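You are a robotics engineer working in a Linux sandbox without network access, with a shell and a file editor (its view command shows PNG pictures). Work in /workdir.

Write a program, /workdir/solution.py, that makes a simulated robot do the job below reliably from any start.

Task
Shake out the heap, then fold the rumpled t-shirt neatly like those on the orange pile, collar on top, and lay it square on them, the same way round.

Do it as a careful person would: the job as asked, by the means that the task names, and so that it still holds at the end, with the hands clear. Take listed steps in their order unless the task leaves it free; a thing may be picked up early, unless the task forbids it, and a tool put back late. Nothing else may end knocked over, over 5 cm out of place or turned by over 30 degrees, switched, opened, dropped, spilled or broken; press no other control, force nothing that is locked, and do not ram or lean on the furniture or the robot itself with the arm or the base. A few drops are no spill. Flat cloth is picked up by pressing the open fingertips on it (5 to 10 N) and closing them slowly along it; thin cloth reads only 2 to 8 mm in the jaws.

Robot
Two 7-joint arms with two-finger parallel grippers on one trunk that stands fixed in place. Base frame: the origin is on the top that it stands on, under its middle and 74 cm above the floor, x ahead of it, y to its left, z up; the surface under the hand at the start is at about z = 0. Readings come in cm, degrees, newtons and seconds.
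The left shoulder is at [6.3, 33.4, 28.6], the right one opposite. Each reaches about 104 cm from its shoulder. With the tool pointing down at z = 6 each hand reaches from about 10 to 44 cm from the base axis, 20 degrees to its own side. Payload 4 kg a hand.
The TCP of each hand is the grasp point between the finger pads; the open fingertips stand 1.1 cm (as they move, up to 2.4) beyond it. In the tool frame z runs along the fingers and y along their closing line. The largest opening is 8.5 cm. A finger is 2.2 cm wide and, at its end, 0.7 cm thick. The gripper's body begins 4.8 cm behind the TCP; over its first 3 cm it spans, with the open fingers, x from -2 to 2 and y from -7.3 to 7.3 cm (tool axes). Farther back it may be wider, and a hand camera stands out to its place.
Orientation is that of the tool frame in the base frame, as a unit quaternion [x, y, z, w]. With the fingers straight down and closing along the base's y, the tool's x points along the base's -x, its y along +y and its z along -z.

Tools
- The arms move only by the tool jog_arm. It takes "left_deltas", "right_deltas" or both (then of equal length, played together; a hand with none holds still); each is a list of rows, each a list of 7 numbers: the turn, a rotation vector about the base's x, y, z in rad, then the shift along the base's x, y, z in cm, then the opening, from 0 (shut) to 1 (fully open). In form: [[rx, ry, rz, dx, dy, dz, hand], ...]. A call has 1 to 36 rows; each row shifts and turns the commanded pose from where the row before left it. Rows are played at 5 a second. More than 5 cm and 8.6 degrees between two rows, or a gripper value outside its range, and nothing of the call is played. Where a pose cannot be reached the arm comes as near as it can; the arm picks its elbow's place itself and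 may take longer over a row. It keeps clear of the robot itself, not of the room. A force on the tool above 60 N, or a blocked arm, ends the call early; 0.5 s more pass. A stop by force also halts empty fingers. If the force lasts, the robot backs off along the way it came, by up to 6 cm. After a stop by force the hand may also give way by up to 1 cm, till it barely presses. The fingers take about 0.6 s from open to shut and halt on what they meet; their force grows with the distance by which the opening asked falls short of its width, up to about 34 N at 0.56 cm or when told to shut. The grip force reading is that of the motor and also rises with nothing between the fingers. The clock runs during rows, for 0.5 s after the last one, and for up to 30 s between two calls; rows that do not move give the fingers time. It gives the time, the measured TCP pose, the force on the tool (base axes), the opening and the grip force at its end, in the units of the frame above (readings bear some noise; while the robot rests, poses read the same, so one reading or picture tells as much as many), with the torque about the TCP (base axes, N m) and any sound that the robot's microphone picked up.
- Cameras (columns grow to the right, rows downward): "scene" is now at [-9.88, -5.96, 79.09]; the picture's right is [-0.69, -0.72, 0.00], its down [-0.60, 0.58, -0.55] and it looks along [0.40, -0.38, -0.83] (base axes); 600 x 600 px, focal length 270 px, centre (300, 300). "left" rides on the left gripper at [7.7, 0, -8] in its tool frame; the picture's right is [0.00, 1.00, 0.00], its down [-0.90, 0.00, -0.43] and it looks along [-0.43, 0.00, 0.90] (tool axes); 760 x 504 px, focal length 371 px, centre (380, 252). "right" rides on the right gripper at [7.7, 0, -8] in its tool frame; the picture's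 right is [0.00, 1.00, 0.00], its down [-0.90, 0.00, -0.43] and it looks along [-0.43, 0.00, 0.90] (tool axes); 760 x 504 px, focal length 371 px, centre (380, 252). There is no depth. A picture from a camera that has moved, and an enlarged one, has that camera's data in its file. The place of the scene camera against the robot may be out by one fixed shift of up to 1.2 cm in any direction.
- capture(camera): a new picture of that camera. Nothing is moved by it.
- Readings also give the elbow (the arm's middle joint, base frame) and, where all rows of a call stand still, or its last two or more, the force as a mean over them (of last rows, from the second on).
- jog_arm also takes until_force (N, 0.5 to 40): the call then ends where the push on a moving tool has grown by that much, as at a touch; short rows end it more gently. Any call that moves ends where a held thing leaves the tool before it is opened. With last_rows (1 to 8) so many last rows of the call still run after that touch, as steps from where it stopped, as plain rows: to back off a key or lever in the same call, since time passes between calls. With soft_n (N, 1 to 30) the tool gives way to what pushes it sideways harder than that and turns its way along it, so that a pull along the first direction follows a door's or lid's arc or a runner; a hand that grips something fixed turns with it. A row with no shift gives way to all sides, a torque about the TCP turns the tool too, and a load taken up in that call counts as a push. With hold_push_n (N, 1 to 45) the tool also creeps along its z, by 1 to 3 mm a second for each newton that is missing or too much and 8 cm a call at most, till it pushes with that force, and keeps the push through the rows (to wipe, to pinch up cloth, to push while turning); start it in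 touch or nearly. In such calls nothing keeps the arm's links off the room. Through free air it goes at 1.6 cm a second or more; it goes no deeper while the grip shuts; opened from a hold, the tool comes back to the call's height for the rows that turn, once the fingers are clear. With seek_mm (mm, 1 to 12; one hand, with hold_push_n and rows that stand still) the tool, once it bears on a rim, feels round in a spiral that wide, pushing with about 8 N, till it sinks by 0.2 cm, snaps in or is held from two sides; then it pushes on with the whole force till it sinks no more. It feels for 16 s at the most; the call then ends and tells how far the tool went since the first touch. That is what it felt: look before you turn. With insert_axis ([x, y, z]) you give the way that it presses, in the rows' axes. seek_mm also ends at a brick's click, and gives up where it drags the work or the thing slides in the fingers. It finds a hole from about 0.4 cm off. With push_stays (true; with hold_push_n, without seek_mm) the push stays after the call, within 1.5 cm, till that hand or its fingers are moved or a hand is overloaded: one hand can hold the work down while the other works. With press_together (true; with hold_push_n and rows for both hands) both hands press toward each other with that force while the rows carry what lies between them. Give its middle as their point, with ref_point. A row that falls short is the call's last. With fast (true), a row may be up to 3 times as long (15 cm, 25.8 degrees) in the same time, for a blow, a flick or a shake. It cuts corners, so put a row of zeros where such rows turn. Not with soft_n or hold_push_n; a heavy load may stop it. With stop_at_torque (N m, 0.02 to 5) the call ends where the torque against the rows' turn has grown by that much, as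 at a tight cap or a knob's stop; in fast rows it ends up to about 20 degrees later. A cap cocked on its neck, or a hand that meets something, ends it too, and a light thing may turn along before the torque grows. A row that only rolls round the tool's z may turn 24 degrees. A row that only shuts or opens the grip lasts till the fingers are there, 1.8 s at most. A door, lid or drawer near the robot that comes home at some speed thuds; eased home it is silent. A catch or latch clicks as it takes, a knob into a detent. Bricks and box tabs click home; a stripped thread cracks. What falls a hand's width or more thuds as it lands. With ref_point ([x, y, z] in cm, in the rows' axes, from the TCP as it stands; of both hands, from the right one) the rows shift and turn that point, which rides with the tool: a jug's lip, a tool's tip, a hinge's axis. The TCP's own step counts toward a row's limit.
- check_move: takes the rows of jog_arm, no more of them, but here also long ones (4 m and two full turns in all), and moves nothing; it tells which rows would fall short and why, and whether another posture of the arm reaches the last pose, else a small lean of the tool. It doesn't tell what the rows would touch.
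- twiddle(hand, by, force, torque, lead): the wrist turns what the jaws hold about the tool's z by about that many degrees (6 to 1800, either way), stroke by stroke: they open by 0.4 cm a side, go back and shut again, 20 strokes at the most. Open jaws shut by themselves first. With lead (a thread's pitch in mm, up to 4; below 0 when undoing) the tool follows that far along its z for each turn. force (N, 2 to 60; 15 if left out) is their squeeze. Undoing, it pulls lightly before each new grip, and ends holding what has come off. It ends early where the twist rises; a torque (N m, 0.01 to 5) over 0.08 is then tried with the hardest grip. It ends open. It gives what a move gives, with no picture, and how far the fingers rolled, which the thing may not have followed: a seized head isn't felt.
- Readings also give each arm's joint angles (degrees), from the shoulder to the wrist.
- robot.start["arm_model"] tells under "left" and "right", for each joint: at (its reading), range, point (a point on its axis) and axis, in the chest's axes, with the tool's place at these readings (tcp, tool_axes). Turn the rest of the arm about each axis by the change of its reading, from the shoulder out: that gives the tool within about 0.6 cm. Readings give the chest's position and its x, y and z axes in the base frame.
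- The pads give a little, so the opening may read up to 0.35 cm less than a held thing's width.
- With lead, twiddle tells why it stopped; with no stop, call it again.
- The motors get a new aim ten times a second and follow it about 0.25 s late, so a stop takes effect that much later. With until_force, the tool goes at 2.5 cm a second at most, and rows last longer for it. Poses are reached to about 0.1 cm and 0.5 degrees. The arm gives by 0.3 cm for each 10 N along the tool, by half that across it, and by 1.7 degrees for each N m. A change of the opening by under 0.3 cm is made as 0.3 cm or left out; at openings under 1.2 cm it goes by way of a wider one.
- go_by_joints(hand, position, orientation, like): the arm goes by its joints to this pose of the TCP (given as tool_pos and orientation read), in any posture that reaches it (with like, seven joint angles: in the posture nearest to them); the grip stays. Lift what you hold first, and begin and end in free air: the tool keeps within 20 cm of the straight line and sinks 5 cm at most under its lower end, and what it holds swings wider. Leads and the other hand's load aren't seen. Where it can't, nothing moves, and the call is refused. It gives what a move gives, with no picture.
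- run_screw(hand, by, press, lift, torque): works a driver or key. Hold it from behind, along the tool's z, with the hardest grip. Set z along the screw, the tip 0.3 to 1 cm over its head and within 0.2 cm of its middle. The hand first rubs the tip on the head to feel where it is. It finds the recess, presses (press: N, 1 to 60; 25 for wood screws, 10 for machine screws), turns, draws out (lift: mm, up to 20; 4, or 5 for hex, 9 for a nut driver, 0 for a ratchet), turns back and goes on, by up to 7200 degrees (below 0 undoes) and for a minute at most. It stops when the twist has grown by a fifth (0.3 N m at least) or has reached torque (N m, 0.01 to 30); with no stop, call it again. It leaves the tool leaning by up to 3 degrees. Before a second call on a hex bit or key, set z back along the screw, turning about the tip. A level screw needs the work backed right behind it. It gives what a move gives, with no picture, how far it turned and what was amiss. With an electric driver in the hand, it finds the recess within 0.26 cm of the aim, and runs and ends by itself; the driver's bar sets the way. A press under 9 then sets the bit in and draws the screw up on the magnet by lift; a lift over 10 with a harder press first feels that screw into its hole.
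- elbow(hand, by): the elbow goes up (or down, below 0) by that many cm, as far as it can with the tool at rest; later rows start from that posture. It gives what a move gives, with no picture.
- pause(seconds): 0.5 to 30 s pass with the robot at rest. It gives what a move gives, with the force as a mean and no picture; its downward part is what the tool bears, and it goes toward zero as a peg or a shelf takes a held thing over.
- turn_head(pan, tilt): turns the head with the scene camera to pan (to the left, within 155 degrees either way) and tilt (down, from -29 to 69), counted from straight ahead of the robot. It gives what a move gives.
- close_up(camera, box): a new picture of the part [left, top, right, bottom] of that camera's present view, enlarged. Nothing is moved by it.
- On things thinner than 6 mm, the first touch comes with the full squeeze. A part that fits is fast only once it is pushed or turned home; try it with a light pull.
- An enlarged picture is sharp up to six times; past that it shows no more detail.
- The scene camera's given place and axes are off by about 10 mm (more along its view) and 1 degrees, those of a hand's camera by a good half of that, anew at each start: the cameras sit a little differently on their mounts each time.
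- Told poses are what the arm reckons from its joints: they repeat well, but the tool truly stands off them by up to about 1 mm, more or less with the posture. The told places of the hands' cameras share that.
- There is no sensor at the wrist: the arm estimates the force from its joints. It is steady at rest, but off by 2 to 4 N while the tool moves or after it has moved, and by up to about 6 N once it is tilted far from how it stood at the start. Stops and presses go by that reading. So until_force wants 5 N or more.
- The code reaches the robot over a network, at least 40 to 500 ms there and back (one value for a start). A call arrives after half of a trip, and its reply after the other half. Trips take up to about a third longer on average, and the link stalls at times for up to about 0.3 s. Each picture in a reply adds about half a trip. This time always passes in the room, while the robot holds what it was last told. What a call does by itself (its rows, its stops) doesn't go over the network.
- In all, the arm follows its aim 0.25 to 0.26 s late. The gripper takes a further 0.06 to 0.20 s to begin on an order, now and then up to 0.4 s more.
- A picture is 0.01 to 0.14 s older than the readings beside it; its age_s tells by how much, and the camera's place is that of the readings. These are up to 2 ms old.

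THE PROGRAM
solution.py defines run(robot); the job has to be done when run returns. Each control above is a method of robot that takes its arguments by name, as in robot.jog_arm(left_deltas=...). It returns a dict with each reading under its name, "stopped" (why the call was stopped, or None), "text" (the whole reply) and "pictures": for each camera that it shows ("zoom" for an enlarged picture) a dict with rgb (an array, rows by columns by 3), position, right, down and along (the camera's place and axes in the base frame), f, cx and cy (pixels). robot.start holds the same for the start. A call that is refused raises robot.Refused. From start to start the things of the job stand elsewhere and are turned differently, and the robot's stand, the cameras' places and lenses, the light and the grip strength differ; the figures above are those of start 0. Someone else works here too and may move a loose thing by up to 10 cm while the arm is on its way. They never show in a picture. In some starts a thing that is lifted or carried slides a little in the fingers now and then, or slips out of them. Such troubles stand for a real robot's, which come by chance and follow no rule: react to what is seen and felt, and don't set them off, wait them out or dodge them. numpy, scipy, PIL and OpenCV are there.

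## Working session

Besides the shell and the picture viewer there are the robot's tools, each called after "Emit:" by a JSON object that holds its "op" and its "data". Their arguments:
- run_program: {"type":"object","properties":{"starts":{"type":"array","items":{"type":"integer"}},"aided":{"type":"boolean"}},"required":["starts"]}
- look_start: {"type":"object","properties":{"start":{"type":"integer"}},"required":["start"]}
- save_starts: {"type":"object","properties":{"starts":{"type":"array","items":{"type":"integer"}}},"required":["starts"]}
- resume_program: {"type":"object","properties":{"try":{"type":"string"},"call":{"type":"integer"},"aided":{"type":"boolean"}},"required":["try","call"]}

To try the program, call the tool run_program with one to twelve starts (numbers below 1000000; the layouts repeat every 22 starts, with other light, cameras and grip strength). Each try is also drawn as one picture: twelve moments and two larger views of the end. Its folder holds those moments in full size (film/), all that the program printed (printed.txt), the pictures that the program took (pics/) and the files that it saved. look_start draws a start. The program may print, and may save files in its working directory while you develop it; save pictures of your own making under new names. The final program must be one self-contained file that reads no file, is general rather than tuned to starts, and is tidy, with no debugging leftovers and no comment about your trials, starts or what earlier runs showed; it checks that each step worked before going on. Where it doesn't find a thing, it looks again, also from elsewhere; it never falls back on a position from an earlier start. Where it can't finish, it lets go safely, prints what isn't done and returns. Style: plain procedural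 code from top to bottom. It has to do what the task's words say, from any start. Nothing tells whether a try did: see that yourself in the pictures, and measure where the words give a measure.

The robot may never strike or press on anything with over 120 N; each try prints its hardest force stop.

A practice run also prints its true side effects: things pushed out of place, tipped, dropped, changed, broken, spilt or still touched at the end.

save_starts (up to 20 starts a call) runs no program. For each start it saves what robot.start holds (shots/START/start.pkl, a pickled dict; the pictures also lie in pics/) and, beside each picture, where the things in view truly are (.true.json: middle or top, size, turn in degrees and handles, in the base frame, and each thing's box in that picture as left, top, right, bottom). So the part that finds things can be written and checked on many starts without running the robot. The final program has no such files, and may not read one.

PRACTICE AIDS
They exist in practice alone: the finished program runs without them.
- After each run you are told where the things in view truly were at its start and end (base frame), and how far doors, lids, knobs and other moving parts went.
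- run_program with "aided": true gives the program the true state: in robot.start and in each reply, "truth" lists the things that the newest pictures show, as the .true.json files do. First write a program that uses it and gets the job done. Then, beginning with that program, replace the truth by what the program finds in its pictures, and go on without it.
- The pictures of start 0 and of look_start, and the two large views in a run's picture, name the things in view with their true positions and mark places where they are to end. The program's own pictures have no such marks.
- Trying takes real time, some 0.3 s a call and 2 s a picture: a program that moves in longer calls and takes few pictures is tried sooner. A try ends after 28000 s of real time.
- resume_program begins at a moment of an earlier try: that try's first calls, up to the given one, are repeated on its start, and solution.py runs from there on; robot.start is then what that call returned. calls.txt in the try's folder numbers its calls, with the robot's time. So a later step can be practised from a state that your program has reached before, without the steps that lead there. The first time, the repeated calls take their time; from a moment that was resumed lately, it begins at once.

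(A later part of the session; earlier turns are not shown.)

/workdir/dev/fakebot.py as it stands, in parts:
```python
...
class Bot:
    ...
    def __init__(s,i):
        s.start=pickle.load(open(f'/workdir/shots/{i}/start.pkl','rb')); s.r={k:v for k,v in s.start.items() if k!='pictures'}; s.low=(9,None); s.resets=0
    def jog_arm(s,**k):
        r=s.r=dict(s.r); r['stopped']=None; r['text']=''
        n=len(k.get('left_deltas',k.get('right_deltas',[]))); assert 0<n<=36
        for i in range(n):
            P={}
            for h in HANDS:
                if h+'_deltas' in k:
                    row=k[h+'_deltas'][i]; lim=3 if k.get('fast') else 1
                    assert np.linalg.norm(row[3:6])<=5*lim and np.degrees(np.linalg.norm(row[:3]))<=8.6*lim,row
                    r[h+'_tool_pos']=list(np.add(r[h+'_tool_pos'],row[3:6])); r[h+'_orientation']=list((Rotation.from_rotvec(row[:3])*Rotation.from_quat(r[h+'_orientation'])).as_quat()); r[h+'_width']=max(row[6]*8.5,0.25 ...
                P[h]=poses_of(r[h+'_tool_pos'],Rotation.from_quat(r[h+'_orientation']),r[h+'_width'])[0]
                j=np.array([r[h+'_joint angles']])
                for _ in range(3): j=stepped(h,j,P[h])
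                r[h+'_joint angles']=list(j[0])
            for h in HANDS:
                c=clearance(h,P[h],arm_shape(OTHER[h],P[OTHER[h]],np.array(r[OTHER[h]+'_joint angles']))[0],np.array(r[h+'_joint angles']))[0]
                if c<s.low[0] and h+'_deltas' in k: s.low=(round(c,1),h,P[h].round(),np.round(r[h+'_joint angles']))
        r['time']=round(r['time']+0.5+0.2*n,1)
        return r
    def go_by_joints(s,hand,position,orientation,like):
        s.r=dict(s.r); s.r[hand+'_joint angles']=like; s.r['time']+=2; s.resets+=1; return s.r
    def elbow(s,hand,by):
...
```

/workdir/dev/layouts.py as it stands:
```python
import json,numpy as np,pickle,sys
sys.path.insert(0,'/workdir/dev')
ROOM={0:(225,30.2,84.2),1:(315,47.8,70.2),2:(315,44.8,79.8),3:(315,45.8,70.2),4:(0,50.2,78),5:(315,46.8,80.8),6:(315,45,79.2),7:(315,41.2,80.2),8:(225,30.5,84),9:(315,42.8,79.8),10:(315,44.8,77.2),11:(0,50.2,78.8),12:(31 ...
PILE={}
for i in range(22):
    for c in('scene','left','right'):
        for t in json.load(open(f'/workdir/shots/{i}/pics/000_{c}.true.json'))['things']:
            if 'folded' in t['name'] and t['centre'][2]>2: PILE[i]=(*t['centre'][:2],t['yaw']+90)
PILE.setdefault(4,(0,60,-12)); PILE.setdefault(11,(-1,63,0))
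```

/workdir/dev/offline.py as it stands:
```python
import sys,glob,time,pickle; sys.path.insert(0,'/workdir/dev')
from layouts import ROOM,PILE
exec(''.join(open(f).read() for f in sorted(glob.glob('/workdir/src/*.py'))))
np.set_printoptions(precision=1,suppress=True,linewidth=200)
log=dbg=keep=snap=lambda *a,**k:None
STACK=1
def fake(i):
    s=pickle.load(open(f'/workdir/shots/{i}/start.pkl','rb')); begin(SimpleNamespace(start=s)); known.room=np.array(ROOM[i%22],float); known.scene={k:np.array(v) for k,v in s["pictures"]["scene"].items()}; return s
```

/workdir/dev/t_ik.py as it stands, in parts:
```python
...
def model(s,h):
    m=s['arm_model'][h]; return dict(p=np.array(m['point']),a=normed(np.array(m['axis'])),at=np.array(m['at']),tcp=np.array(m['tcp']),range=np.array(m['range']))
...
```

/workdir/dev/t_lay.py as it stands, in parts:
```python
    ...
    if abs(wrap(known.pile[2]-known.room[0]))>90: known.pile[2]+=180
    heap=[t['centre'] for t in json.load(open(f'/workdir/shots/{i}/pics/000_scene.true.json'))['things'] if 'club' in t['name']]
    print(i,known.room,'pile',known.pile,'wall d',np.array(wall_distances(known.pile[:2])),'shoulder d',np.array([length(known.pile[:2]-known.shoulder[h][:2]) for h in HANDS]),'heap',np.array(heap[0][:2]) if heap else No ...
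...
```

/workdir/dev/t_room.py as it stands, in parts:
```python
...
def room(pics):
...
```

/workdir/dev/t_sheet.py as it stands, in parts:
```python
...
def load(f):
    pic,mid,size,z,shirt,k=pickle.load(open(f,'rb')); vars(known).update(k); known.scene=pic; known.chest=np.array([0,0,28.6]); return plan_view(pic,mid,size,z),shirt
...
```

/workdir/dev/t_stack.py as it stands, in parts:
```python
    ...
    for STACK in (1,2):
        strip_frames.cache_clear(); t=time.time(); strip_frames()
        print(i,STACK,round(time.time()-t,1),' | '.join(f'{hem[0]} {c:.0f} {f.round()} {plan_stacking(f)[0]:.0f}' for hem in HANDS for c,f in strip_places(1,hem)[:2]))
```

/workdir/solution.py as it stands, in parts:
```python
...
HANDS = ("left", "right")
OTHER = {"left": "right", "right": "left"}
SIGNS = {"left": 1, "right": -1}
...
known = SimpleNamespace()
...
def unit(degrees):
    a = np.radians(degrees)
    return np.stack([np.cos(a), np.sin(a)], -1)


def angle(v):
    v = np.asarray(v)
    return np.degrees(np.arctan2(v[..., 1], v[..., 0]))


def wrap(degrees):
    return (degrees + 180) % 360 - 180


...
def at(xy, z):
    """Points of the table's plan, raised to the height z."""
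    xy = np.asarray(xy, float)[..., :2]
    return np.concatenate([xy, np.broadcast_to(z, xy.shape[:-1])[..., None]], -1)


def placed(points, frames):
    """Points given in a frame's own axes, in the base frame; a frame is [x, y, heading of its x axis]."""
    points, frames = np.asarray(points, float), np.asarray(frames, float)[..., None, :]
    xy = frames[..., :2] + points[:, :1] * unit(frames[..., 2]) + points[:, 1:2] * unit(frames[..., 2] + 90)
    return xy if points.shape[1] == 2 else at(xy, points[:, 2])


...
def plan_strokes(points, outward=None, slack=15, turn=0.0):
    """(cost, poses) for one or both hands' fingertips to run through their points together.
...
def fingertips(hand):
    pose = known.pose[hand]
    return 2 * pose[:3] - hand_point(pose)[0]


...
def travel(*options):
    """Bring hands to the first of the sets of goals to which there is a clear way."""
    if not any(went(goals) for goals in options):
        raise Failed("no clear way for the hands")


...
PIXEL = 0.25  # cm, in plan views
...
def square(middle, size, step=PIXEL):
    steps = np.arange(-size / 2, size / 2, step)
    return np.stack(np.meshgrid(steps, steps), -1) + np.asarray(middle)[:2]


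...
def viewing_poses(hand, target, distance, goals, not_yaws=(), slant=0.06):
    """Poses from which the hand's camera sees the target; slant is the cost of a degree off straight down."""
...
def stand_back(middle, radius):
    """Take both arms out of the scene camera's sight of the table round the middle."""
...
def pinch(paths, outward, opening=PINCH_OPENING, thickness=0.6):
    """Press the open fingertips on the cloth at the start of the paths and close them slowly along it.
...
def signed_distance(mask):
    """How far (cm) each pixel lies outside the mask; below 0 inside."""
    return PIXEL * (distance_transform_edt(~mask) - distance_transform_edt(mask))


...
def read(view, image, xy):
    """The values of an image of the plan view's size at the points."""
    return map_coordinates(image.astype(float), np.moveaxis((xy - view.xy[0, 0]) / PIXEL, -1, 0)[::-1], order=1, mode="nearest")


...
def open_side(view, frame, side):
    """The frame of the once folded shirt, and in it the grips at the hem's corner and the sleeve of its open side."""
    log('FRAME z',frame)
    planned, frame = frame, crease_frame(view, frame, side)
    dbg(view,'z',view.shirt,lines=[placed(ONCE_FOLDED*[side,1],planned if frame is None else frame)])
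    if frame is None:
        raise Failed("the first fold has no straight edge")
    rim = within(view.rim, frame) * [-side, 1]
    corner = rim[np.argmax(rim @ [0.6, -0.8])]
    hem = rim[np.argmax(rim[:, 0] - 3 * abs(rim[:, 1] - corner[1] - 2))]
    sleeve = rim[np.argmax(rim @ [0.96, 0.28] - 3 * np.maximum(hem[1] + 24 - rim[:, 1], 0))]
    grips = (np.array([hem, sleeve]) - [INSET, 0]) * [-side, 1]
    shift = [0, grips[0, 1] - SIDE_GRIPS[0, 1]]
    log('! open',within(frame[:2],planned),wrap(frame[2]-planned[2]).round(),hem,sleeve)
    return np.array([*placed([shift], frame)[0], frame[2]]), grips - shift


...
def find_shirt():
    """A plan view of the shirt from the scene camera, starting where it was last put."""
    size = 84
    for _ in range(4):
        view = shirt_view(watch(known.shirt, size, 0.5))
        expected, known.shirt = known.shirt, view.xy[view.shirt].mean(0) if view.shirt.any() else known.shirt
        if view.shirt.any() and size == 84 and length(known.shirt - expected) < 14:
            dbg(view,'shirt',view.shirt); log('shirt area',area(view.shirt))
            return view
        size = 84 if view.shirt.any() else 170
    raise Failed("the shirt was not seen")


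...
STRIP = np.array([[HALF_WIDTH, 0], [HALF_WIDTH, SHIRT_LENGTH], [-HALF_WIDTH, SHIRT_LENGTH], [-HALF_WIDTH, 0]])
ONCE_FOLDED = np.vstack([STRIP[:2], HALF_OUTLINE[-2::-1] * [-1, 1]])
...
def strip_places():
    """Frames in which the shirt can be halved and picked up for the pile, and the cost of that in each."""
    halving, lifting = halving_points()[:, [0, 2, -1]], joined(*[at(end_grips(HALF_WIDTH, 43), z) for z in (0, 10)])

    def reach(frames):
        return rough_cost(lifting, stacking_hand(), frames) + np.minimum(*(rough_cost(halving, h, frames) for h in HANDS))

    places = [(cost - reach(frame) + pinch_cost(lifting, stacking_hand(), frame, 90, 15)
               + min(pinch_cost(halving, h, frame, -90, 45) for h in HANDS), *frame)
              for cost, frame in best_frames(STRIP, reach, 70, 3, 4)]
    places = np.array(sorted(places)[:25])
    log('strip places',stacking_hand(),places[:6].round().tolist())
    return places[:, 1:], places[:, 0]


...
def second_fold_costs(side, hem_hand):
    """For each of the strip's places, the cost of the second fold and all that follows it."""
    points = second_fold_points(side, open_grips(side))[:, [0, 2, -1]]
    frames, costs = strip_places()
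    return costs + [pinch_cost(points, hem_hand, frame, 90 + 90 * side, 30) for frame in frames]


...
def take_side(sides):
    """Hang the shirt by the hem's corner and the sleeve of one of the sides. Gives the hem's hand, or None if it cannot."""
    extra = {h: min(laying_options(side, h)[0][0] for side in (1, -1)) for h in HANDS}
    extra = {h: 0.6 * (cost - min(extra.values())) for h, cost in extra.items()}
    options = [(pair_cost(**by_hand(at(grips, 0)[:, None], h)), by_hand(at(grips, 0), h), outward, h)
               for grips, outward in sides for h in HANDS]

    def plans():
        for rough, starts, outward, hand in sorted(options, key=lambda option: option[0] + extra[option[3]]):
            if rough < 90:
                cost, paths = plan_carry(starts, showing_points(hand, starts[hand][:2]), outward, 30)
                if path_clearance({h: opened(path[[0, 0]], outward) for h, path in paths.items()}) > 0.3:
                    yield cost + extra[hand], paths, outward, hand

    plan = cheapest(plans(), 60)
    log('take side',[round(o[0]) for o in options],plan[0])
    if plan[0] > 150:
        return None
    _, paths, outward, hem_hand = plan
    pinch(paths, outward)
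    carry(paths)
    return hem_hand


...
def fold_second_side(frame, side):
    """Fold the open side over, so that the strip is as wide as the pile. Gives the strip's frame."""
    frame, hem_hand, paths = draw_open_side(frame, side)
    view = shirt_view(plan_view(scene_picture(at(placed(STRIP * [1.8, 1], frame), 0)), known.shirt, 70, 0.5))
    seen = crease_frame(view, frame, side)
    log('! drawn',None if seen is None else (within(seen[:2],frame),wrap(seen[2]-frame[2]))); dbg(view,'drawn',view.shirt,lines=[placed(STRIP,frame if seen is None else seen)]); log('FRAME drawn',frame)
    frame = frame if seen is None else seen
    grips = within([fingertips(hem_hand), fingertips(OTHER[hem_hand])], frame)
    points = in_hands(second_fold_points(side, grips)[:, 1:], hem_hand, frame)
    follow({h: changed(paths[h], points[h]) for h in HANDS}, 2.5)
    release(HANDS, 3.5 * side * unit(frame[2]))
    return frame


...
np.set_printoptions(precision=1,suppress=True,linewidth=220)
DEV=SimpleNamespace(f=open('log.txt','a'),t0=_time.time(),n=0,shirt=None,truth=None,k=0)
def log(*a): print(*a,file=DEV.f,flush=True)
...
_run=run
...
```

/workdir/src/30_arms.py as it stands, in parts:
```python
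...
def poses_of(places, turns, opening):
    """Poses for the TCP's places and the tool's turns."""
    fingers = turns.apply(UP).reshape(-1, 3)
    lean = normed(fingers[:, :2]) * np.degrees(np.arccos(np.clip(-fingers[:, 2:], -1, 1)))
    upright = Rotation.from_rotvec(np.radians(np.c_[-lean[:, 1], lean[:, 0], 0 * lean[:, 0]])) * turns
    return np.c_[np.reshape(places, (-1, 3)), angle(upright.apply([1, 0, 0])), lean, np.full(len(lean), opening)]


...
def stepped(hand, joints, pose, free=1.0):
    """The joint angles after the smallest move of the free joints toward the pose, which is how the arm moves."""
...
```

```bash
cd /workdir; cat > dev/t_dry.py <<'EOF'
import os,sys; sys.path.insert(0,'/workdir/dev')
exec(open('/workdir/solution.py').read().replace("open('log.txt','a')","open('/dev/null','a')")); exec(open('/workdir/dev/fakebot.py').read())
from layouts import *
import json,time
V=os.environ.get('V')
def short(a):
    k=a[0]
    return f'spread {a[4]:.0f}' if k=='spread' else f'take {a[2]:.0f}' if k=='take side' else f'Z{a[1]}{a[2][0]} {a[3]} {a[4].round()} {a[-1]}' if k=='first fold' else f'B{a[2][0]} {a[3]}/{a[4]} {a[6].round()}' if k=='second fold' else ' '.join(map(str,a))
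def low():
    if b.low[0]<0.3: print('LOW',b.low[0],b.low[1],b.low[2][:3],end=' | ')
    b.low=(9,None)
snap=dbg=save_state=lambda *a,**k:None
def take_tip(hand,expected):
    travel({hand:viewing_poses(hand,at(expected,0),38,{})[0]}); way=angle(expected-fingertips(OTHER[hand])[:2])
    pinch(plan_strokes({hand: at([expected] * 3, [0, 15, 30])}, way, 30)[1],way)
def watch(middle,size,z): stand_back(at(middle,z),0.4*size)
plan_view=take_picture=scene_picture=measure_pile=lambda *a:None
W=SimpleNamespace()
def take_far_corner(*a): raise SystemError('no side')
def shirt_view(v):
    low(); W.n+=1
    if W.n>14: raise SystemError('loop')
    xy=square(known.shirt,90); poly=placed(W.poly,W.frame)
    m=cv2.fillPoly(np.zeros(xy.shape[:2],np.uint8),[np.round((poly-xy[0,0])/PIXEL).astype(np.int32)],1)>0
    return SimpleNamespace(xy=xy,shirt=m,seen=m|True,rim=xy[m&(signed_distance(~m)<1.5*PIXEL)])
def log(*a):
    k=a[0]
    if k=='FAILED': W.n+=3
    if k=='spread': W.frame,W.side=a[2],a[3]; W.poly=np.array([[-28,0],[28,0],[18,35],[-18,35]])*[1,W.side]
    if k=='first fold': W.frame=a[4]; W.poly=ONCE_FOLDED*[a[1],1]; W.held=a[8]
    if k=='second fold': W.frame=a[6]
    if k=='FRAME drawn': W.poly=STRIP
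    if k=='! halve': W.poly=np.array([[10.6,22.5],[10.6,46.5],[-10.6,46.5],[-10.6,22.5]])
    if k in('places','strip places'):
        if V: print(*a)
    elif k=='! halve' or not str(k).startswith(('[','  ','stretch','trail','!','PINCH','FRAME','shirt area')): print(short(a),end=' | ')
def free_sides(view):
    for s in ((1,-1) if MODE<2 else (1,)):
        g=placed(np.array([[14.4*s,33*W.side],[23*s,0]]),W.frame); yield g,W.frame[2]+(90-90*s)+15*s*W.side
def facing_side(h,s): return -W.held
def check_stack(): low(); print('DONE',end=' ')
def survey():
    known.room=np.array(ROOM[i%22],float); known.pile=np.array(PILE[i],float); known.pile_size=np.array([23,21.]); known.pile_top=4.1
    known.scene={k:np.array(v) for k,v in b.start['pictures']['scene'].items()}
    if i==4: known.pile=np.array([0.1,54.8,-22])
    if abs(wrap(known.pile[2]-known.room[0]))>90: known.pile[2]+=180
    return []
def find_pile_and_heap(p):
    travel({h:viewing_poses(h,at([35,15*SIGNS[h]],0),42,{})[0] for h in HANDS[:1]})
    W.frame=np.r_[[np.array(t['centre'][:2]) for t in json.load(open(f'/workdir/shots/{i}/pics/000_scene.true.json'))['things'] if 'club' in t['name']][0],0]
    W.poly=10*unit(np.arange(0,360,30)); return W.frame[:2]
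for a in sys.argv[1:]:
    i,MODE=map(int,a.split('.')); W.n=0; W.held=1 if MODE%2==0 else -1
    for f in list(globals().values()):
        if hasattr(f,'cache_clear'): f.cache_clear()
    b=Bot(i); t=time.time(); print(a,end=': ')
    try: _run(b)
    except Exception: print('    EXC',_tb.format_exc().strip().split('\n')[-1],[(f.name,f.lineno) for f in _tb.extract_tb(sys.exc_info()[2])][-3:])
    print('cpu',round(time.time()-t,1),'sim',b.r['time'],'resets',b.resets,flush=True)
EOF
(V=1 python3 dev/t_dry.py 1.0 > /tmp/a.txt 2>&1 &  V=1 python3 dev/t_dry.py 0.0 > /tmp/b.txt 2>&1; wait); cat /tmp/a.txt /tmp/b.txt
```

```text
1.0: strip places left [[17.0, 58.0, 29.0, 130.0], [20.0, 60.0, 22.0, 120.0], [22.0, 56.0, 25.0, 130.0], [23.0, 52.0, 23.0, 130.0], [24.0, 58.0, 26.0, 120.0], [25.0, 60.0, 18.0, 120.0]]
places 1 left None [(91, [51.0, 31.0, 130.0]), (97, [55.0, 33.0, 130.0]), (98, [58.0, 34.0, 120.0])]
places 1 right None [(136, [57.0, 6.0, 70.0]), (149, [58.0, -1.0, 60.0]), (178, [62.0, 3.0, 60.0])]
places -1 left None [(65, [57.0, 12.0, 110.0]), (66, [56.0, 15.0, 120.0]), (69, [60.0, 17.0, 120.0])]
places -1 right None [(140, [51.0, -15.0, 50.0]), (140, [42.0, -21.0, 40.0]), (159, [47.0, -17.0, 50.0])]
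places 1 left left [(47, [14.0, 9.0, 240.0]), (63, [51.0, 31.0, 130.0]), (66, [57.0, 37.0, 130.0])]
places -1 left left [(31, [56.0, 9.0, 100.0]), (34, [56.0, 15.0, 120.0]), (36, [57.0, 12.0, 110.0])]
places 1 right left [(28, [57.0, 6.0, 70.0]), (81, [13.0, 12.0, 250.0]), (117, [55.0, 2.0, 70.0])]
places -1 right left [(72, [17.0, 4.0, 310.0]), (87, [11.0, 24.0, 250.0]), (96, [21.0, 8.0, 310.0])]
spread 26 | take 10 | Z-1l 89 [ 57.  12. 110.] True | Bl 40/33 [ 58.  29. 130.] | LOW 0.1 right [19. 12. 14.] | LOW -0.0 left [39. 27. 36.] | ! halve 12 | LOW -8.0 right [ 28. -10.  12.] | stack 40 | Starting over: no clear way for the hands.
FAILED no clear way for the hands ['fold_and_stack', 'retried', 'stack', 'pinch', 'approach', 'travel'] | Starting over: no clear way for the hands.
FAILED no clear way for the hands ['fold_and_stack', 'retried', 'hang_by_side', 'find_shirt', 'watch', 'stand_back', 'travel'] | Starting over: no clear way for the hands.
FAILED no clear way for the hands ['fold_and_stack', 'retried', 'hang_by_side', 'find_shirt', 'watch', 'stand_back', 'travel'] | Starting over: no clear way for the hands.
FAILED no clear way for the hands ['fold_and_stack', 'retried', 'hang_by_side', 'find_shirt', 'watch', 'stand_back', 'travel'] | Starting over: no clear way for the hands.
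FAILED no clear way for the hands ['fold_and_stack', 'retried', 'hang_by_side', 'find_shirt', 'watch', 'stand_back', 'travel'] | Starting over: no clear way for the hands.
FAILED no clear way for the hands ['fold_and_stack', 'retried', 'hang_by_side', 'find_shirt', 'watch', 'stand_back', 'travel'] | Starting over: no clear way for the hands.
FAILED no clear way for the hands ['fold_and_stack', 'retried', 'hang_by_side', 'find_shirt', 'watch', 'stand_back', 'travel'] | Starting over: no clear way for the hands.
FAILED no clear way for the hands ['fold_and_stack', 'retried', 'hang_by_side', 'find_shirt', 'watch', 'stand_back', 'travel'] | Not done: the shirt does not lie neatly folded on the pile.
cpu 75.8 sim 163.3 resets 2
0.0: strip places right [[17.0, 17.0, -30.0, 320.0], [18.0, 18.0, -32.0, 330.0], [20.0, 14.0, -25.0, 310.0], [22.0, 16.0, -28.0, 330.0], [22.0, 15.0, 26.0, 220.0], [24.0, 15.0, -26.0, 320.0]]
places 1 left None [(171, [14.0, 20.0, 210.0]), (174, [16.0, 19.0, 200.0]), (192, [11.0, -8.0, 250.0])]
places 1 right None [(121, [16.0, -22.0, 300.0]), (130, [18.0, -28.0, 300.0]), (135, [23.0, -27.0, 310.0])]
places -1 left None [(250, [16.0, -32.0, 330.0]), (306, [18.0, -28.0, 330.0]), (318, [14.0, -28.0, 330.0])]
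places -1 right None [(67, [12.0, -26.0, 330.0]), (74, [16.0, -26.0, 330.0]), (79, [12.0, -22.0, 330.0])]
places 1 left right [(135, [22.0, -32.0, 300.0]), (193, [13.0, -24.0, 290.0]), (216, [20.0, -28.0, 300.0])]
places -1 left right [(97, [17.0, -23.0, 320.0]), (115, [52.0, -7.0, 100.0]), (129, [18.0, -30.0, 330.0])]
places 1 right right [(65, [16.0, -22.0, 300.0]), (82, [13.0, -22.0, 290.0]), (104, [61.0, -33.0, 40.0])]
places -1 right right [(61, [15.0, -23.0, 320.0]), (80, [16.0, -22.0, 330.0]), (84, [15.0, -19.0, 320.0])]
spread 30 | take 56 | Z-1r 91 [ 12. -26. 330.] True | Starting over: an arm would come too near something.
FAILED an arm would come too near something ['fold_and_stack', 'fold_first_side', 'follow', 'play', 'safe_rows'] | Starting over: no clear way for the hands.
FAILED no clear way for the hands ['fold_and_stack', 'retried', 'hang_by_side', 'find_shirt', 'watch', 'stand_back', 'travel'] | Starting over: no clear way for the hands.
FAILED no clear way for the hands ['fold_and_stack', 'retried', 'hang_by_side', 'find_shirt', 'watch', 'stand_back', 'travel'] | Starting over: no clear way for the hands.
FAILED no clear way for the hands ['fold_and_stack', 'retried', 'hang_by_side', 'find_shirt', 'watch', 'stand_back', 'travel'] | Starting over: no clear way for the hands.
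FAILED no clear way for the hands ['fold_and_stack', 'retried', 'hang_by_side', 'find_shirt', 'watch', 'stand_back', 'travel'] | Starting over: no clear way for the hands.
FAILED no clear way for the hands ['fold_and_stack', 'retried', 'hang_by_side', 'find_shirt', 'watch', 'stand_back', 'travel'] | Starting over: no clear way for the hands.
FAILED no clear way for the hands ['fold_and_stack', 'retried', 'hang_by_side', 'find_shirt', 'watch', 'stand_back', 'travel'] | Starting over: no clear way for the hands.
FAILED no clear way for the hands ['fold_and_stack', 'retried', 'hang_by_side', 'find_shirt', 'watch', 'stand_back', 'travel'] | Not done: the shirt does not lie neatly folded on the pile.
cpu 77.5 sim 145.3 resets 3
```

```bash
cd /workdir; python3 - <<'EOF'
f='dev/fakebot.py'; s=open(f).read()
s=s.replace("        r['time']=round(r['time']+0.5+0.2*n,1)\n","        r['time']=round(r['time']+0.5+0.2*n,1)\n        if os.environ.get('T'): print('\\n   ',[f.name for f in _tb.extract_stack()][-5:-2],n,*[f'{h[0]}{P[h].round()} j{np.round(r[h+\"_joint angles\"])[[0,2,3,5]]} c{cs[h]}' for h in HANDS if h+'_deltas' in k],end='')\n")
s=s.replace("        for i in range(n):\n","        cs={h:9 for h in HANDS}\n        for i in range(n):\n")
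s=s.replace("                if c<s.low[0]","                cs[h]=min(cs[h],round(c,1))\n                if c<s.low[0]")
open(f,'w').write(s)
f='dev/t_dry.py'; s=open(f).read()
s=s.replace("    if k=='FAILED': W.n+=3\n","    if k=='FAILED':\n        W.n+=3; W.fails+=1\n        if W.fails>int(os.environ.get('F',0)): print(*a); raise SystemError('failed')\n").replace("W.n=0;","W.n=W.fails=0;")
s=s.replace("for a in sys.argv[1:]:","""def disk(name):
    f0=globals()[name].__wrapped__
    def f(*a):
        p=f'/tmp/cache/{i}_{name}_{"_".join(map(str,a))}.pkl'
        if not os.path.exists(p): pickle.dump(f0(*a),open(p,'wb'))
        return pickle.load(open(p,'rb'))
    globals()[name]=f
os.makedirs('/tmp/cache',exist_ok=True)
for n in('strip_places','first_fold_places','second_fold_costs','spread_places'): disk(n)
for a in sys.argv[1:]:""")
open(f,'w').write(s)
EOF
(T=1 python3 dev/t_dry.py 1.0 > /tmp/a.txt 2>&1 &  T=1 python3 dev/t_dry.py 0.0 > /tmp/b.txt 2>&1; wait); tail -28 /tmp/a.txt | cut -c1-260; tail -9 /tmp/b.txt | cut -c1-260
```

```text
    ['fold_and_stack', 'fold_first_side', 'follow'] 1 l[  45.   22.   48. -100.    7.    7.    0.] j[ -1. -33.  63. 103.] c4.7 r[ 39. -13.  57.  80.  20.  -0.   0.] j[ 35.  -8.  56. 105.] c4.1
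    ['fold_first_side', 'shake', 'follow'] 4 l[  45.   22.   48. -100.    7.    7.    0.] j[ -1. -34.  63. 103.] c4.7 r[ 39. -13.  57.  80.  20.  -0.   0.] j[ 35.  -9.  56. 105.] c4.1
    ['fold_first_side', 'settle', 'follow'] 4 l[  45.   22.   48. -100.    7.    7.    0.] j[ -1. -34.  63. 103.] c4.7 r[ 39. -13.  57.  80.  20.  -0.   0.] j[ 35.  -9.  56. 105.] c4.1Z-1l 89 [ 57.  12. 110.] True | 
    ['fold_first_side', 'carry', 'follow'] 17 l[  40.   39.   52. -149.   17.   10.    0.] j[-21. -15.  76.  92.] c2.3 r[  7.  25.  56.  20. -21.  51.   0.] j[ 50. -27.  76.  54.] c2.3
    ['fold_first_side', 'settle', 'follow'] 4 l[  40.   39.   52. -149.   17.   10.    0.] j[-21. -15.  76.  92.] c2.3 r[  7.  25.  56.  20. -21.  51.   0.] j[ 50. -27.  76.  54.] c2.3
    ['fold_and_stack', 'fold_first_side', 'follow'] 23 l[  59.   -2.    6. -137.   39.  -16.    0.] j[ 26. -18. 110.  29.] c2.7 r[ 30. -22.  11.  20.   0.   0.   0.] j[ 21.  -4. 135.  30.] c2.7
    ['fold_and_stack', 'fold_first_side', 'follow'] 15 l[  56.    6.    4. -130.   39.  -16.    0.] j[ 13. -27. 123.  40.] c2.4 r[22.  2.  4. 20.  0.  0.  0.] j[ 61.  -7. 117.  27.] c3.6
    ['fold_and_stack', 'fold_first_side', 'release'] 5 l[  51.   11.   11. -130.   39.  -16.    4.] j[  7. -29. 134.  36.] c2.9 r[20.  6. 11. 20.  0.  0.  4.] j[ 63.  -8. 109.  42.] c2.9
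    ['travel', '<genexpr>', 'went'] 8 l[ 45.  26.  22. -90.   0.   0.   4.] j[ 52.  60. 104. -65.] c3.8 r[ 35. -16.  36.  30.   0.   0.   4.] j[28. -1. 93. 83.] c3.8Bl 40/33 [ 58.  29. 130.] | 
    ['travel', '<genexpr>', 'went'] 15 l[  49.   26.   10. -160.    0.   -0.    4.] j[ 32.  34. 105. -48.] c0.1 r[ 16.  23.  11.   5. -30.  -3.   4.] j[ 61. -13.  61.  77.] c0.1
    ['fold_second_side', 'draw_open_side', 'pinch'] 2 l[  49.   26.    3. -160.    0.   -0.    4.] j[ 28.  29. 108. -37.] c2.4 r[ 16.  23.   3.   5. -30.  -3.   4.] j[ 61. -13.  63.  70.] c2.3
    ['fold_second_side', 'draw_open_side', 'pinch'] 14 l[  50.   25.    3. -160.    0.   -0.    0.] j[ 30.  29. 106. -38.] c3.0 r[ 16.  22.   3.   5. -30.  -3.   0.] j[ 59. -13.  67.  67.] c2.3
    ['fold_second_side', 'draw_open_side', 'follow'] 8 l[  47.   39.    8. -140.    0.   -0.    0.] j[ 18.  37. 112. -43.] c2.6 r[ 16.  24.   5.  25. -30.  -3.   0.] j[ 59. -18.  61.  71.] c2.7LOW 0.1 right [19. 12. 14.] | 
    ['retried', 'fold_second_side', 'follow'] 16 l[  52.   33.    4. -140.    0.   -0.    0.] j[ 22.  35. 104. -43.] c2.1 r[ 33.   4.   4.  25. -30.  -3.   0.] j[ 34. -16.  79.  69.] c2.1
    ['retried', 'fold_second_side', 'release'] 5 l[  54.   30.   11. -140.    0.   -0.    4.] j[ 28.  40.  97. -55.] c3.2 r[ 38.   1.  11.  25. -30.  -3.   4.] j[ 30. -15.  71.  82.] c3.3
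    ['travel', '<genexpr>', 'went'] 7 l[ 39.  27.  36. -90.   0.  -0.   4.] j[ 72.  69.  94. -84.] c-0.0 r[ 32. -18.  22.  30.   0.   0.   4.] j[ 17. -14. 118.  56.] c3.4LOW -0.0 left [39. 27. 36.] | ! halve 12 | 
    ['travel', '<genexpr>', 'went'] 16 l[ 47.  35.  10. -50.   0.   0.   4.] j[ 36.  59. 111. -54.] c0.6 r[ 59.  20.  11. -95.   2.  20.   4.] j[42.  8. 48. 60.] c4.2
    ['retried', 'halve', 'pinch'] 3 l[ 51.  35.   3. -50.   0.   0.   4.] j[ 30.  51. 106. -50.] c2.4 r[ 63.  20.   3. -95.   2.  20.   4.] j[42. 19. 38. 62.] c3.6
    ['retried', 'halve', 'pinch'] 14 l[ 50.  33.   3. -50.   0.   0.   0.] j[ 32.  51. 109. -48.] c2.4 r[ 61.  20.   3. -95.   2.  20.   0.] j[44. 19. 44. 59.] c3.6
    ['retried', 'halve', 'follow'] 13 l[ 29.  16.  16. -50.   0.   0.   0.] j[ 97.  81. 129. -51.] c2.7 r[ 40.   2.  16. -95.   2.  20.   0.] j[ 49.  18. 108.  40.] c3.7
    ['retried', 'halve', 'follow'] 6 l[ 20.   8.   5. -50.   0.   0.   0.] j[ 68.   9. 136. -18.] c-0.2 r[ 31.  -6.   5. -95.   2.  20.   0.] j[ 22. -17. 135.   6.] c3.5
    ['retried', 'halve', 'release'] 5 l[ 17.   6.  12. -50.   0.   0.   4.] j[ 82.  18. 130. -34.] c-4.1 r[ 28. -10.  12. -95.   2.  20.   4.] j[-20. -69. 138. -22.] c-8.0
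    ['travel', '<genexpr>', 'went'] 10 l[  38.   38.   37. -118.  -10.   -0.    8.] j[ 33.  50.  87. -95.] c-1.5
    ['<genexpr>', 'went', 'went'] 5 l[ 46.  33.  22. -80.  -0.  -0.   4.] j[ 38.  53. 104. -64.] c0.8
    ['travel', '<genexpr>', 'went'] 7 l[ 38.  45.  36. -60.  -0.  -0.   4.] j[ 40.  67.  94. -84.] c-0.1 r[ 27.  10.  34. -52.   7.  -7.   8.] j[  37.  -71.   66. -104.] c-7.1LOW -8.0 right [ 28. -10.  12.] | stack 40 | Starting over: no clear way for the hand
FAILED no clear way for the hands ['fold_and_stack', 'retried', 'stack', 'pinch', 'approach', 'travel']
    EXC SystemError: failed [('<module>', 68), ('run', 1808), ('log', 30)]
cpu 42.0 sim 132.6 resets 2
    ['fold_first_side', 'carry', 'follow'] 10 l[  52.    4.   57. -102.   23.  -23.    0.] j[164. 105.  52.  86.] c3.7 r[  46.  -32.   52. -102.    9.   -2.    0.] j[ 31.  35.  61. 104.] c4.5
    ['fold_first_side', 'carry', 'follow'] 3 l[  60.   -3.   57. -120.   30.  -30.    0.] j[190.  40.  46. 108.] c-5.0 r[  42.  -36.   52. -120.    7.   -7.    0.] j[ 34.  37.  64. 105.] c4.1
    ['fold_first_side', 'settle', 'follow'] 4 l[  60.   -3.   57. -120.   30.  -30.    0.] j[190.  40.  46. 108.] c-5.0 r[  42.  -36.   52. -120.    7.   -7.    0.] j[ 34.  37.  64. 105.] c4.1
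    ['fold_and_stack', 'fold_first_side', 'follow'] 7 l[  49.    1.   44. -120.   19.  -19.    0.] j[187.  36.  76. 127.] c-4.4 r[  32.  -31.   39. -120.  -13.  -16.    0.] j[ 46.  30.  91. 102.] c4.2
    ['fold_and_stack', 'fold_first_side', 'follow'] 16 l[  12.   17.   11. -120.  -17.   10.    0.] j[263. -35. 137. 227.] c-36.6 r[   2.  -16.    6. -120.  -39.  -16.    0.] j[ 64.   8. 137.  47.] c-7.6
    ['fold_and_stack', 'fold_first_side', 'follow'] 11 l[  31.    6.   10. -120.  -10.    0.    0.] j[230. -11. 111. 183.] c-36.0 r[   8.  -20.    6. -120.  -39.  -16.    0.] j[ 55.  14. 135.  50.] c-7.4Starting over: an arm would come too near something.
FAILED an arm would come too near something ['fold_and_stack', 'fold_first_side', 'follow', 'play', 'safe_rows']
    EXC SystemError: failed [('<module>', 68), ('run', 1808), ('log', 30)]
cpu 34.1 sim 98.2 resets 3
```

```bash
cd /workdir; cat > /tmp/t.py <<'EOF'
exec(open('/workdir/dev/offline.py').read())
fake(1); print(known.model['left']['range'].tolist(), known.model['right']['range'].tolist())
import re
def calls(f):
    out=[]
    with open(f,'rb') as fh:
        while True:
            try: out.append(pickle.load(fh))
            except EOFError: return out
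errs=[]
for d in sorted(glob.glob('runs/01[14]_start*')):
    i=int(d.split('start')[-1]); fake(i); C=calls(d+'/calls.pkl'); prev=None
    for name,k,r in C:
        if prev is not None and name=='jog_arm' and not r['stopped'] and 'hold_push_n' not in k:
            for h in HANDS:
                if h+'_deltas' not in k: continue
                p=np.array(prev[h+'_tool_pos']); q=Rotation.from_quat(prev[h+'_orientation']); j=np.array([prev[h+'_joint angles']]); lo,hi=known.model[h]['range'].T; m=99; sing=99
                for row in k[h+'_deltas']:
                    for _ in range(2):
                        p=p+np.array(row[3:6])/2; q=Rotation.from_rotvec(np.array(row[:3])/2)*q
                        j=stepped(h,j,poses_of(p,q,0)[0]); m=min(m,np.minimum(j-lo,hi-j).min()); sing=min(sing,abs(j[0,5]))
                real=np.array(r[h+'_joint angles']); e=abs(real-j[0]).max()
                errs.append(e)
                if e>25 or m<3: print(d[5:],h[0],len(k[h+'_deltas']),'lim',round(m),'sing',round(sing),np.round(prev[h+'_joint angles']).astype(int),'pred',j[0].round().astype(int),'real',real.round().astype(int),'OOR' if 'out of reach' in r['text'] else '',round(r['time']-prev['time']-0.2*len(k[h+'_deltas']),1))
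        prev=r
print(len(errs),np.percentile(errs,[50,90,99]))
EOF
python3 /tmp/t.py 2>&1 | cut -c1-200 | tail -45
```

```text
011_start1 l 28 lim 3 sing 20 [33 -1 31 65 11 98 67] pred [ 38  30   0 141   4  20  24] real [ 39  30   1 140   2  20  26]  1.1
011_start13 l 16 lim 0 sing 31 [ 2 20  4 62 -2 98 27] pred [-60  39  12 145 -34  31 132] real [-60  38  12 145 -34  31 131]  1.8
011_start13 l 4 lim 0 sing 31 [-60  38  12 145 -34  31 131] pred [-55  26  22 138 -21  49 120] real [-55  26  21 138 -21  49 120]  1.5
011_start2 l 8 lim 29 sing 75 [  2  15 -29  83   5  75 -12] pred [-41   6 -17  90  -8  88 106] real [-85  29 -94  89  19  91  74]  6.3
011_start20 l 8 lim 25 sing 76 [18 16  0 79 -4 76 -4] pred [-25  13  10  81 -11  92 107] real [-70  21 -56  79   8  91  87]  0.9
011_start20 l 16 lim 0 sing 27 [ -9  21 -15  62   6  98   9] pred [-69  39   1 145 -24  27 107] real [-68  39   1 145 -24  27 107]  0.8
011_start20 l 4 lim 0 sing 27 [-68  39   1 145 -24  27 107] pred [-65  25   7 138 -15  47 100] real [-66  25   7 138 -16  47 100]  1.0
011_start20 l 11 lim 25 sing 49 [-29   6  -9 118   1  56  79] pred [ 33  38  -7  94  -6  53 -60] real [ 51  39  22  94 -26  58 -43]  6.7
011_start4 l 9 lim 24 sing 87 [-36   8  -1  90  -8  88   8] pred [-68   0  47  96  -4  93 140] real [ -9 -24  77  96  16  96 109]  6.4
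011_start4 l 8 lim 27 sing 60 [-23  21   8 109  -3  61   4] pred [  29    6  -16  104    9   77 -130] real [  66    5   25  105    5   76 -125]  2.3
011_start4 r 8 lim 26 sing 32 [ 72  40  11 100  39  32 -40] pred [  5   6 -16 118   2  56  78] real [-31  12 -58 117  12  57  67]  2.0
011_start4 l 8 lim 21 sing 56 [-46   6  -6 119   1  56  -1] pred [  -3   11  -55  103   16   79 -139] real [-76 -22 -94 103 -13  79 -97]  2.2
011_start4 l 16 lim 1 sing 34 [-48  -6  -5 108 -42  65   7] pred [-68  39  22 143 -26  34  30] real [-70  39  19 143 -24  33  27]  0.9
011_start4 l 4 lim 2 sing 33 [-70  39  19 143 -24  33  27] pred [-65  27  27 136 -14  51  18] real [-65  27  27 136 -14  50  18]  1.9
011_start5 l 11 lim 29 sing 61 [  9   3  18  93   9  82 -66] pred [-56  27  64 104 -27  66 109] real [ 28 -44  94 104  45  77  36]  3.7
011_start5 l 6 lim 13 sing 46 [ 12   5 -41 131   5  45 -26] pred [-23   6 -13 118   2  56  78] real [-48   9 -43 117   8  56  71]  2.6
011_start5 l 4 lim 2 sing 99 [-16  23 -13  58   5  99  14] pred [-14  27 -12  39   6 115  15] real [-14  27 -12  39   6 114  15]  1.1
011_start6 r 1 lim 3 sing 28 [ 28  16 -22 139 -38  32  14] pred [ 26  19 -21 142 -37  28  19] real [ 25  19 -21 142 -37  28  19]  0.7
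011_start6 r 1 lim 0 sing 23 [ 26  19 -21 142 -37  28  18] pred [ 23  23 -20 145 -37  23  23] real [ 19  24 -25 145 -32  22  18]  0.8
011_start7 l 7 lim 25 sing 84 [ 10  20   1  75 -10  84   5] pred [-30  13   7  82 -10  92 106] real [-76  23 -62  80  10  92  84]  1.7
011_start8 r 4 lim 37 sing 62 [ 16  18  22 103  -7  60   8] pred [ 44   9  19 101   1  80 -54] real [ 75  12  58 102  -6  81 -45]  1.1
011_start8 l 16 lim 3 sing 21 [  7  -5  10  92   1  94 -37] pred [ 48  41 -22 142 -18  21 -90] real [ 48  41 -22 142 -17  21 -90]  0.9
011_start8 r 8 lim 19 sing 42 [-26  11 -14 104 -12  79 106] pred [ 17  22 -10 126   8  42   4] real [ 38  22  18 127  -6  41  21]  1.1
011_start8 l 3 lim 2 sing 18 [ 43  25 -12 136 -27  42 -27] pred [ 44  41 -20 143 -40  18 -18] real [ 44  41 -20 143 -40  19 -18]  1.3
014_start0 r 10 lim 30 sing 61 [ -7  18  -9 102   3  60  -3] pred [  46   16  -15   98    4   87 -137] real [  88   17   40   99   -6   88 -122]  1.1
014_start0 l 5 lim 2 sing 35 [  64   44    2  139 -132   45   55] pred [  58   27   -3  142 -118   35   40] real [  58   27   -3  142 -117   35   39]  1.3
014_start0 r 6 lim 36 sing 61 [ 21  18   2 102  -1  60   1] pred [ 55   5  -8  97  10  81 -90] real [102   5  44  98   7  80 -85]  2.3
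014_start1 l 11 lim 33 sing 47 [-11  19 -14 102   5  60  75] pred [ 63  38  -4  92   3  50 -56] real [ 83  40  29  93 -23  53 -34]  0.9
014_start1 l 16 lim 1 sing 29 [ 43 -22  39 108  18  60  80] pred [ 41  52  37 104 -95  38 174] real [ 35  49  28 104 -92  32 174]  1.8
014_start1 l 5 lim 2 sing 32 [ 35  49  28 104 -92  32 174] pred [ 37  39  32 107 -78  35 164] real [ 37  39  33 108 -79  35 165]  0.7
014_start13 l 6 lim 26 sing 56 [ 15   5  17 119  -2  56   2] pred [ 46  11   3  97  10  71 -88] real [ 78  14  44  98   1  71 -77]  1.5
014_start17 l 16 lim 26 sing 1 [-1 13 16 72 -4 95 47] pred [  -4   50  -11   98 -116   20  139] real [-22  64 -46  97 -74  -7 115]  1.2
014_start17 r 3 lim -26 sing 79 [52 74 -1 27 42 81 84] pred [ 52 101  -1 -24  40  99 100] real [52 88  1  2 39 89 92] OOR 1.0
014_start2 l 8 lim 29 sing 75 [  2  15 -29  83   5  75 -11] pred [-41   6 -17  91  -8  88 106] real [-85  29 -94  89  19  91  73]  5.0
014_start20 l 8 lim 25 sing 77 [19 16  1 78 -5 77 -4] pred [-24  13  11  81 -11  92 107] real [-69  21 -54  79   7  92  88]  1.4
014_start6 l 8 lim 31 sing 66 [-64  14 -47  79 -10  86  67] pred [-64  14 -47  79  -9  86  67] real [-39   9 -12  80 -18  87  76]  1.3
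014_start7 l 7 lim 25 sing 84 [ 10  19   1  75 -10  84   5] pred [-29  13   8  82 -10  92 106] real [-77  22 -62  80  10  91  85]  0.9
014_start7 l 7 lim 26 sing 57 [-17   6   3 118   0  56   1] pred [  20   10  -20  100   11   78 -112] real [  50    9   15  100    6   77 -105]  1.6
014_start7 l 10 lim 5 sing 27 [-11  18   0 103   0  60   0] pred [  54   15  -20  139   11   27 -132] real [  84   14   17  140  -10   27 -108]  3.6
014_start7 l 30 lim 3 sing 14 [  61   33  -14  135   30   16 -152] pred [128 -38  71  74  39 114  71] real [126 -32  78  74  34 110  77]  1.2
014_start7 l 5 lim 0 sing 99 [126 -32  78  74  34 110  77] pred [151 -41  85  57  48 117 104] real [151 -37  96  57  41 113 110]  1.5
014_start8 r 16 lim 2 sing 9 [ 13  36 -17  38  15  98  -9] pred [ -7  29  -6 143  20   9  -3] real [ -7  29  -6 143  18   9  -2]  0.9
014_start8 r 5 lim 2 sing 9 [ -7  29  -6 143  18   9  -2] pred [-18  15 -18 138  10  28   5] real [-18  15 -18 138  10  27   5]  0.7
014_start8 l 3 lim 2 sing 36 [ 25  31  15 135 -26  56   1] pred [ 21  46   7 143 -40  36  15] real [ 22  46   8 143 -40  36  15]  0.9
2609 [ 0.7  2.5 24. ]
```

```bash
cd /workdir; python3 /tmp/t.py 2>&1 | head -1; cut -c1-230 /tmp/b.txt | sed -n '22,50p'
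```

```text
[[-175.0, 175.0], [-126.0, 126.0], [-175.0, 175.0], [2.0, 145.0], [-175.0, 175.0], [-117.0, 117.0], [-175.0, 175.0]] [[-175.0, 175.0], [-126.0, 126.0], [-175.0, 175.0], [2.0, 145.0], [-175.0, 175.0], [-117.0, 117.0], [-175.0, 175.0]]
    ['shake_out', 'take_tip', 'pinch'] 14 r[ 18. -18.   3. -20. -28.  10.   0.] j[ 16.  -6. 137.  30.] c1.9spread 30 | 
    ['spread', 'carry', 'follow'] 19 l[43. 20. 42. 40. -7. -7.  0.] j[ 32.  27.  71. 102.] c5.1 r[ 60. -12.  42.  60.  10.  17.   0.] j[12. -4. 54. 85.] c2.7
    ['spread', 'stretch', 'follow'] 1 l[42. 21. 42. 40. -7. -7.  0.] j[ 31.  28.  73. 101.] c5.2 r[ 61. -13.  42.  60.  10.  17.   0.] j[10. -4. 53. 85.] c9
    ['spread', 'stretch', 'follow'] 1 l[42. 22. 42. 40. -7. -7.  0.] j[ 30.  28.  75. 101.] c5.3 r[ 62. -14.  42.  60.  10.  17.   0.] j[ 9. -3. 52. 86.] c9
    ['spread', 'stretch', 'follow'] 1 l[41. 24. 42. 40. -7. -7.  0.] j[ 30.  28.  76. 101.] c5.4 r[ 62. -15.  42.  60.  10.  17.   0.] j[ 8. -3. 50. 87.] c9
    ['spread', 'stretch', 'follow'] 1 l[40. 25. 42. 40. -7. -7.  0.] j[ 29.  29.  77. 101.] c5.4 r[ 63. -17.  42.  60.  10.  17.   0.] j[ 6. -3. 49. 88.] c9
    ['spread', 'stretch', 'follow'] 1 l[40. 26. 42. 40. -7. -7.  0.] j[ 29.  29.  79. 101.] c5.5 r[ 64. -18.  42.  60.  10.  17.   0.] j[ 5. -3. 47. 89.] c9
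    ['spread', 'stretch', 'follow'] 1 l[39. 27. 42. 40. -7. -7.  0.] j[ 28.  29.  80. 101.] c5.5 r[ 64. -19.  42.  60.  10.  17.   0.] j[ 4. -3. 46. 90.] c9
    ['spread', 'stretch', 'follow'] 1 l[39. 28. 42. 40. -7. -7.  0.] j[ 27.  30.  81. 101.] c5.5 r[ 65. -20.  42.  60.  10.  17.   0.] j[ 3. -3. 44. 91.] c8.7
    ['spread', 'stretch', 'follow'] 1 l[38. 29. 42. 40. -7. -7.  0.] j[ 26.  30.  82. 100.] c5.5 r[ 66. -21.  42.  60.  10.  17.   0.] j[ 2. -3. 42. 92.] c8.3
    ['shake_out', 'spread', 'follow'] 2 l[38. 29. 42. 40. -7. -7.  0.] j[ 26.  30.  82. 100.] c5.5 r[ 66. -21.  42.  60.  10.  17.   0.] j[ 2. -3. 42. 92.] c8.3
    ['spread', 'shake', 'follow'] 8 l[38. 29. 42. 40. -7. -7.  0.] j[ 27.  31.  82. 101.] c5.5 r[ 66. -21.  42.  60.  10.  17.   0.] j[ 2. -3. 42. 92.] c8.3
    ['shake_out', 'spread', 'follow'] 16 l[  6.  10.   4.  40. -20.  -0.   0.] j[ 56. -13. 143.  17.] c0.8 r[ 33. -40.   4.  60.  -0.  10.   0.] j[-28.  -5. 134.  20.] c3.8
    ['shake_out', 'spread', 'release'] 5 l[  8.  10.  11.  40. -20.  -0.   4.] j[ 62.   1. 138.  38.] c0.8 r[ 33. -40.  11.  60.  -0.  10.   4.] j[-26.  -1. 129.  36.] c3.8
    ['travel', '<genexpr>', 'went'] 7 l[34. 23. 22. 60. -0. -0.  4.] j[ 42.  25. 119.  56.] c2.7 r[ 44. -47.  22.  60.  -0.   0.   4.] j[-17.   5. 102.  60.] c6.4take 56 | 
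    ['travel', '<genexpr>', 'went'] 14 l[ 12.   7.  10.  15. -10.  -3.   4.] j[ 64.  -1. 136.  30.] c3.1 r[40. 16. 10. 15.  0.  0.  4.] j[57.  4. 68. 63.] c3.6
    ['hang_by_side', 'take_side', 'pinch'] 3 l[  8.   7.   3.  15. -10.  -3.   4.] j[ 65. -12. 142.   8.] c1.0 r[40. 16.  3. 15.  0.  0.  4.] j[57.  4. 71. 54.] c4.7
    ['hang_by_side', 'take_side', 'pinch'] 14 l[  8.   6.   3.  15. -10.  -3.   0.] j[ 67.  -9. 139.  11.] c0.7 r[41. 14.  3. 15.  0.  0.  0.] j[56.  4. 74. 52.] c4.7
    ['take_side', 'carry', 'follow'] 19 l[ 32.  18.  57. -50.  10. -17.   0.] j[ 94.  47.  67. 104.] c0.8 r[ 54. -10.  48. -50.  19.   5.   0.] j[42. 22. 58. 86.] c5.9
    ['fold_first_side', 'stretch', 'follow'] 1 l[ 32.  19.  58. -50.  10. -17.   0.] j[ 93.  44.  68. 105.] c3.9 r[ 55. -10.  47. -50.  19.   5.   0.] j[41. 22. 58. 85.] c9
    ['fold_first_side', 'stretch', 'follow'] 1 l[ 31.  20.  58. -50.  10. -17.   0.] j[ 92.  42.  67. 107.] c3.4 r[ 56. -11.  47. -50.  19.   5.   0.] j[39. 23. 58. 85.] c9
    ['fold_and_stack', 'fold_first_side', 'follow'] 1 l[ 32.  18.  58. -50.  10. -17.   0.] j[ 93.  45.  67. 105.] c4.1 r[ 55. -10.  48. -50.  19.   5.   0.] j[41. 22. 58. 85.] c9
    ['fold_first_side', 'shake', 'follow'] 4 l[ 32.  18.  58. -50.  10. -17.   0.] j[ 93.  45.  67. 105.] c4.1 r[ 55. -10.  48. -50.  19.   5.   0.] j[42. 23. 58. 85.] c9
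    ['fold_first_side', 'settle', 'follow'] 4 l[ 32.  18.  58. -50.  10. -17.   0.] j[ 93.  45.  67. 105.] c4.1 r[ 55. -10.  48. -50.  19.   5.   0.] j[42. 23. 58. 85.] c9Z-1r 91 [ 12. -26. 330.] True | 
    ['fold_first_side', 'carry', 'follow'] 10 l[  52.    4.   57. -102.   23.  -23.    0.] j[164. 105.  52.  86.] c3.7 r[  46.  -32.   52. -102.    9.   -2.    0.] j[ 31.  35.  61. 104.] c4.5
    ['fold_first_side', 'carry', 'follow'] 3 l[  60.   -3.   57. -120.   30.  -30.    0.] j[190.  40.  46. 108.] c-5.0 r[  42.  -36.   52. -120.    7.   -7.    0.] j[ 34.  37.  64. 105.] c4.1
    ['fold_first_side', 'settle', 'follow'] 4 l[  60.   -3.   57. -120.   30.  -30.    0.] j[190.  40.  46. 108.] c-5.0 r[  42.  -36.   52. -120.    7.   -7.    0.] j[ 34.  37.  64. 105.] c4.1
    ['fold_and_stack', 'fold_first_side', 'follow'] 7 l[  49.    1.   44. -120.   19.  -19.    0.] j[187.  36.  76. 127.] c-4.4 r[  32.  -31.   39. -120.  -13.  -16.    0.] j[ 46.  30.  91. 102.] c4.2
    ['fold_and_stack', 'fold_first_side', 'follow'] 16 l[  12.   17.   11. -120.  -17.   10.    0.] j[263. -35. 137. 227.] c-36.6 r[   2.  -16.    6. -120.  -39.  -16.    0.] j[ 64.   8. 137.  47.] c-7.6
```

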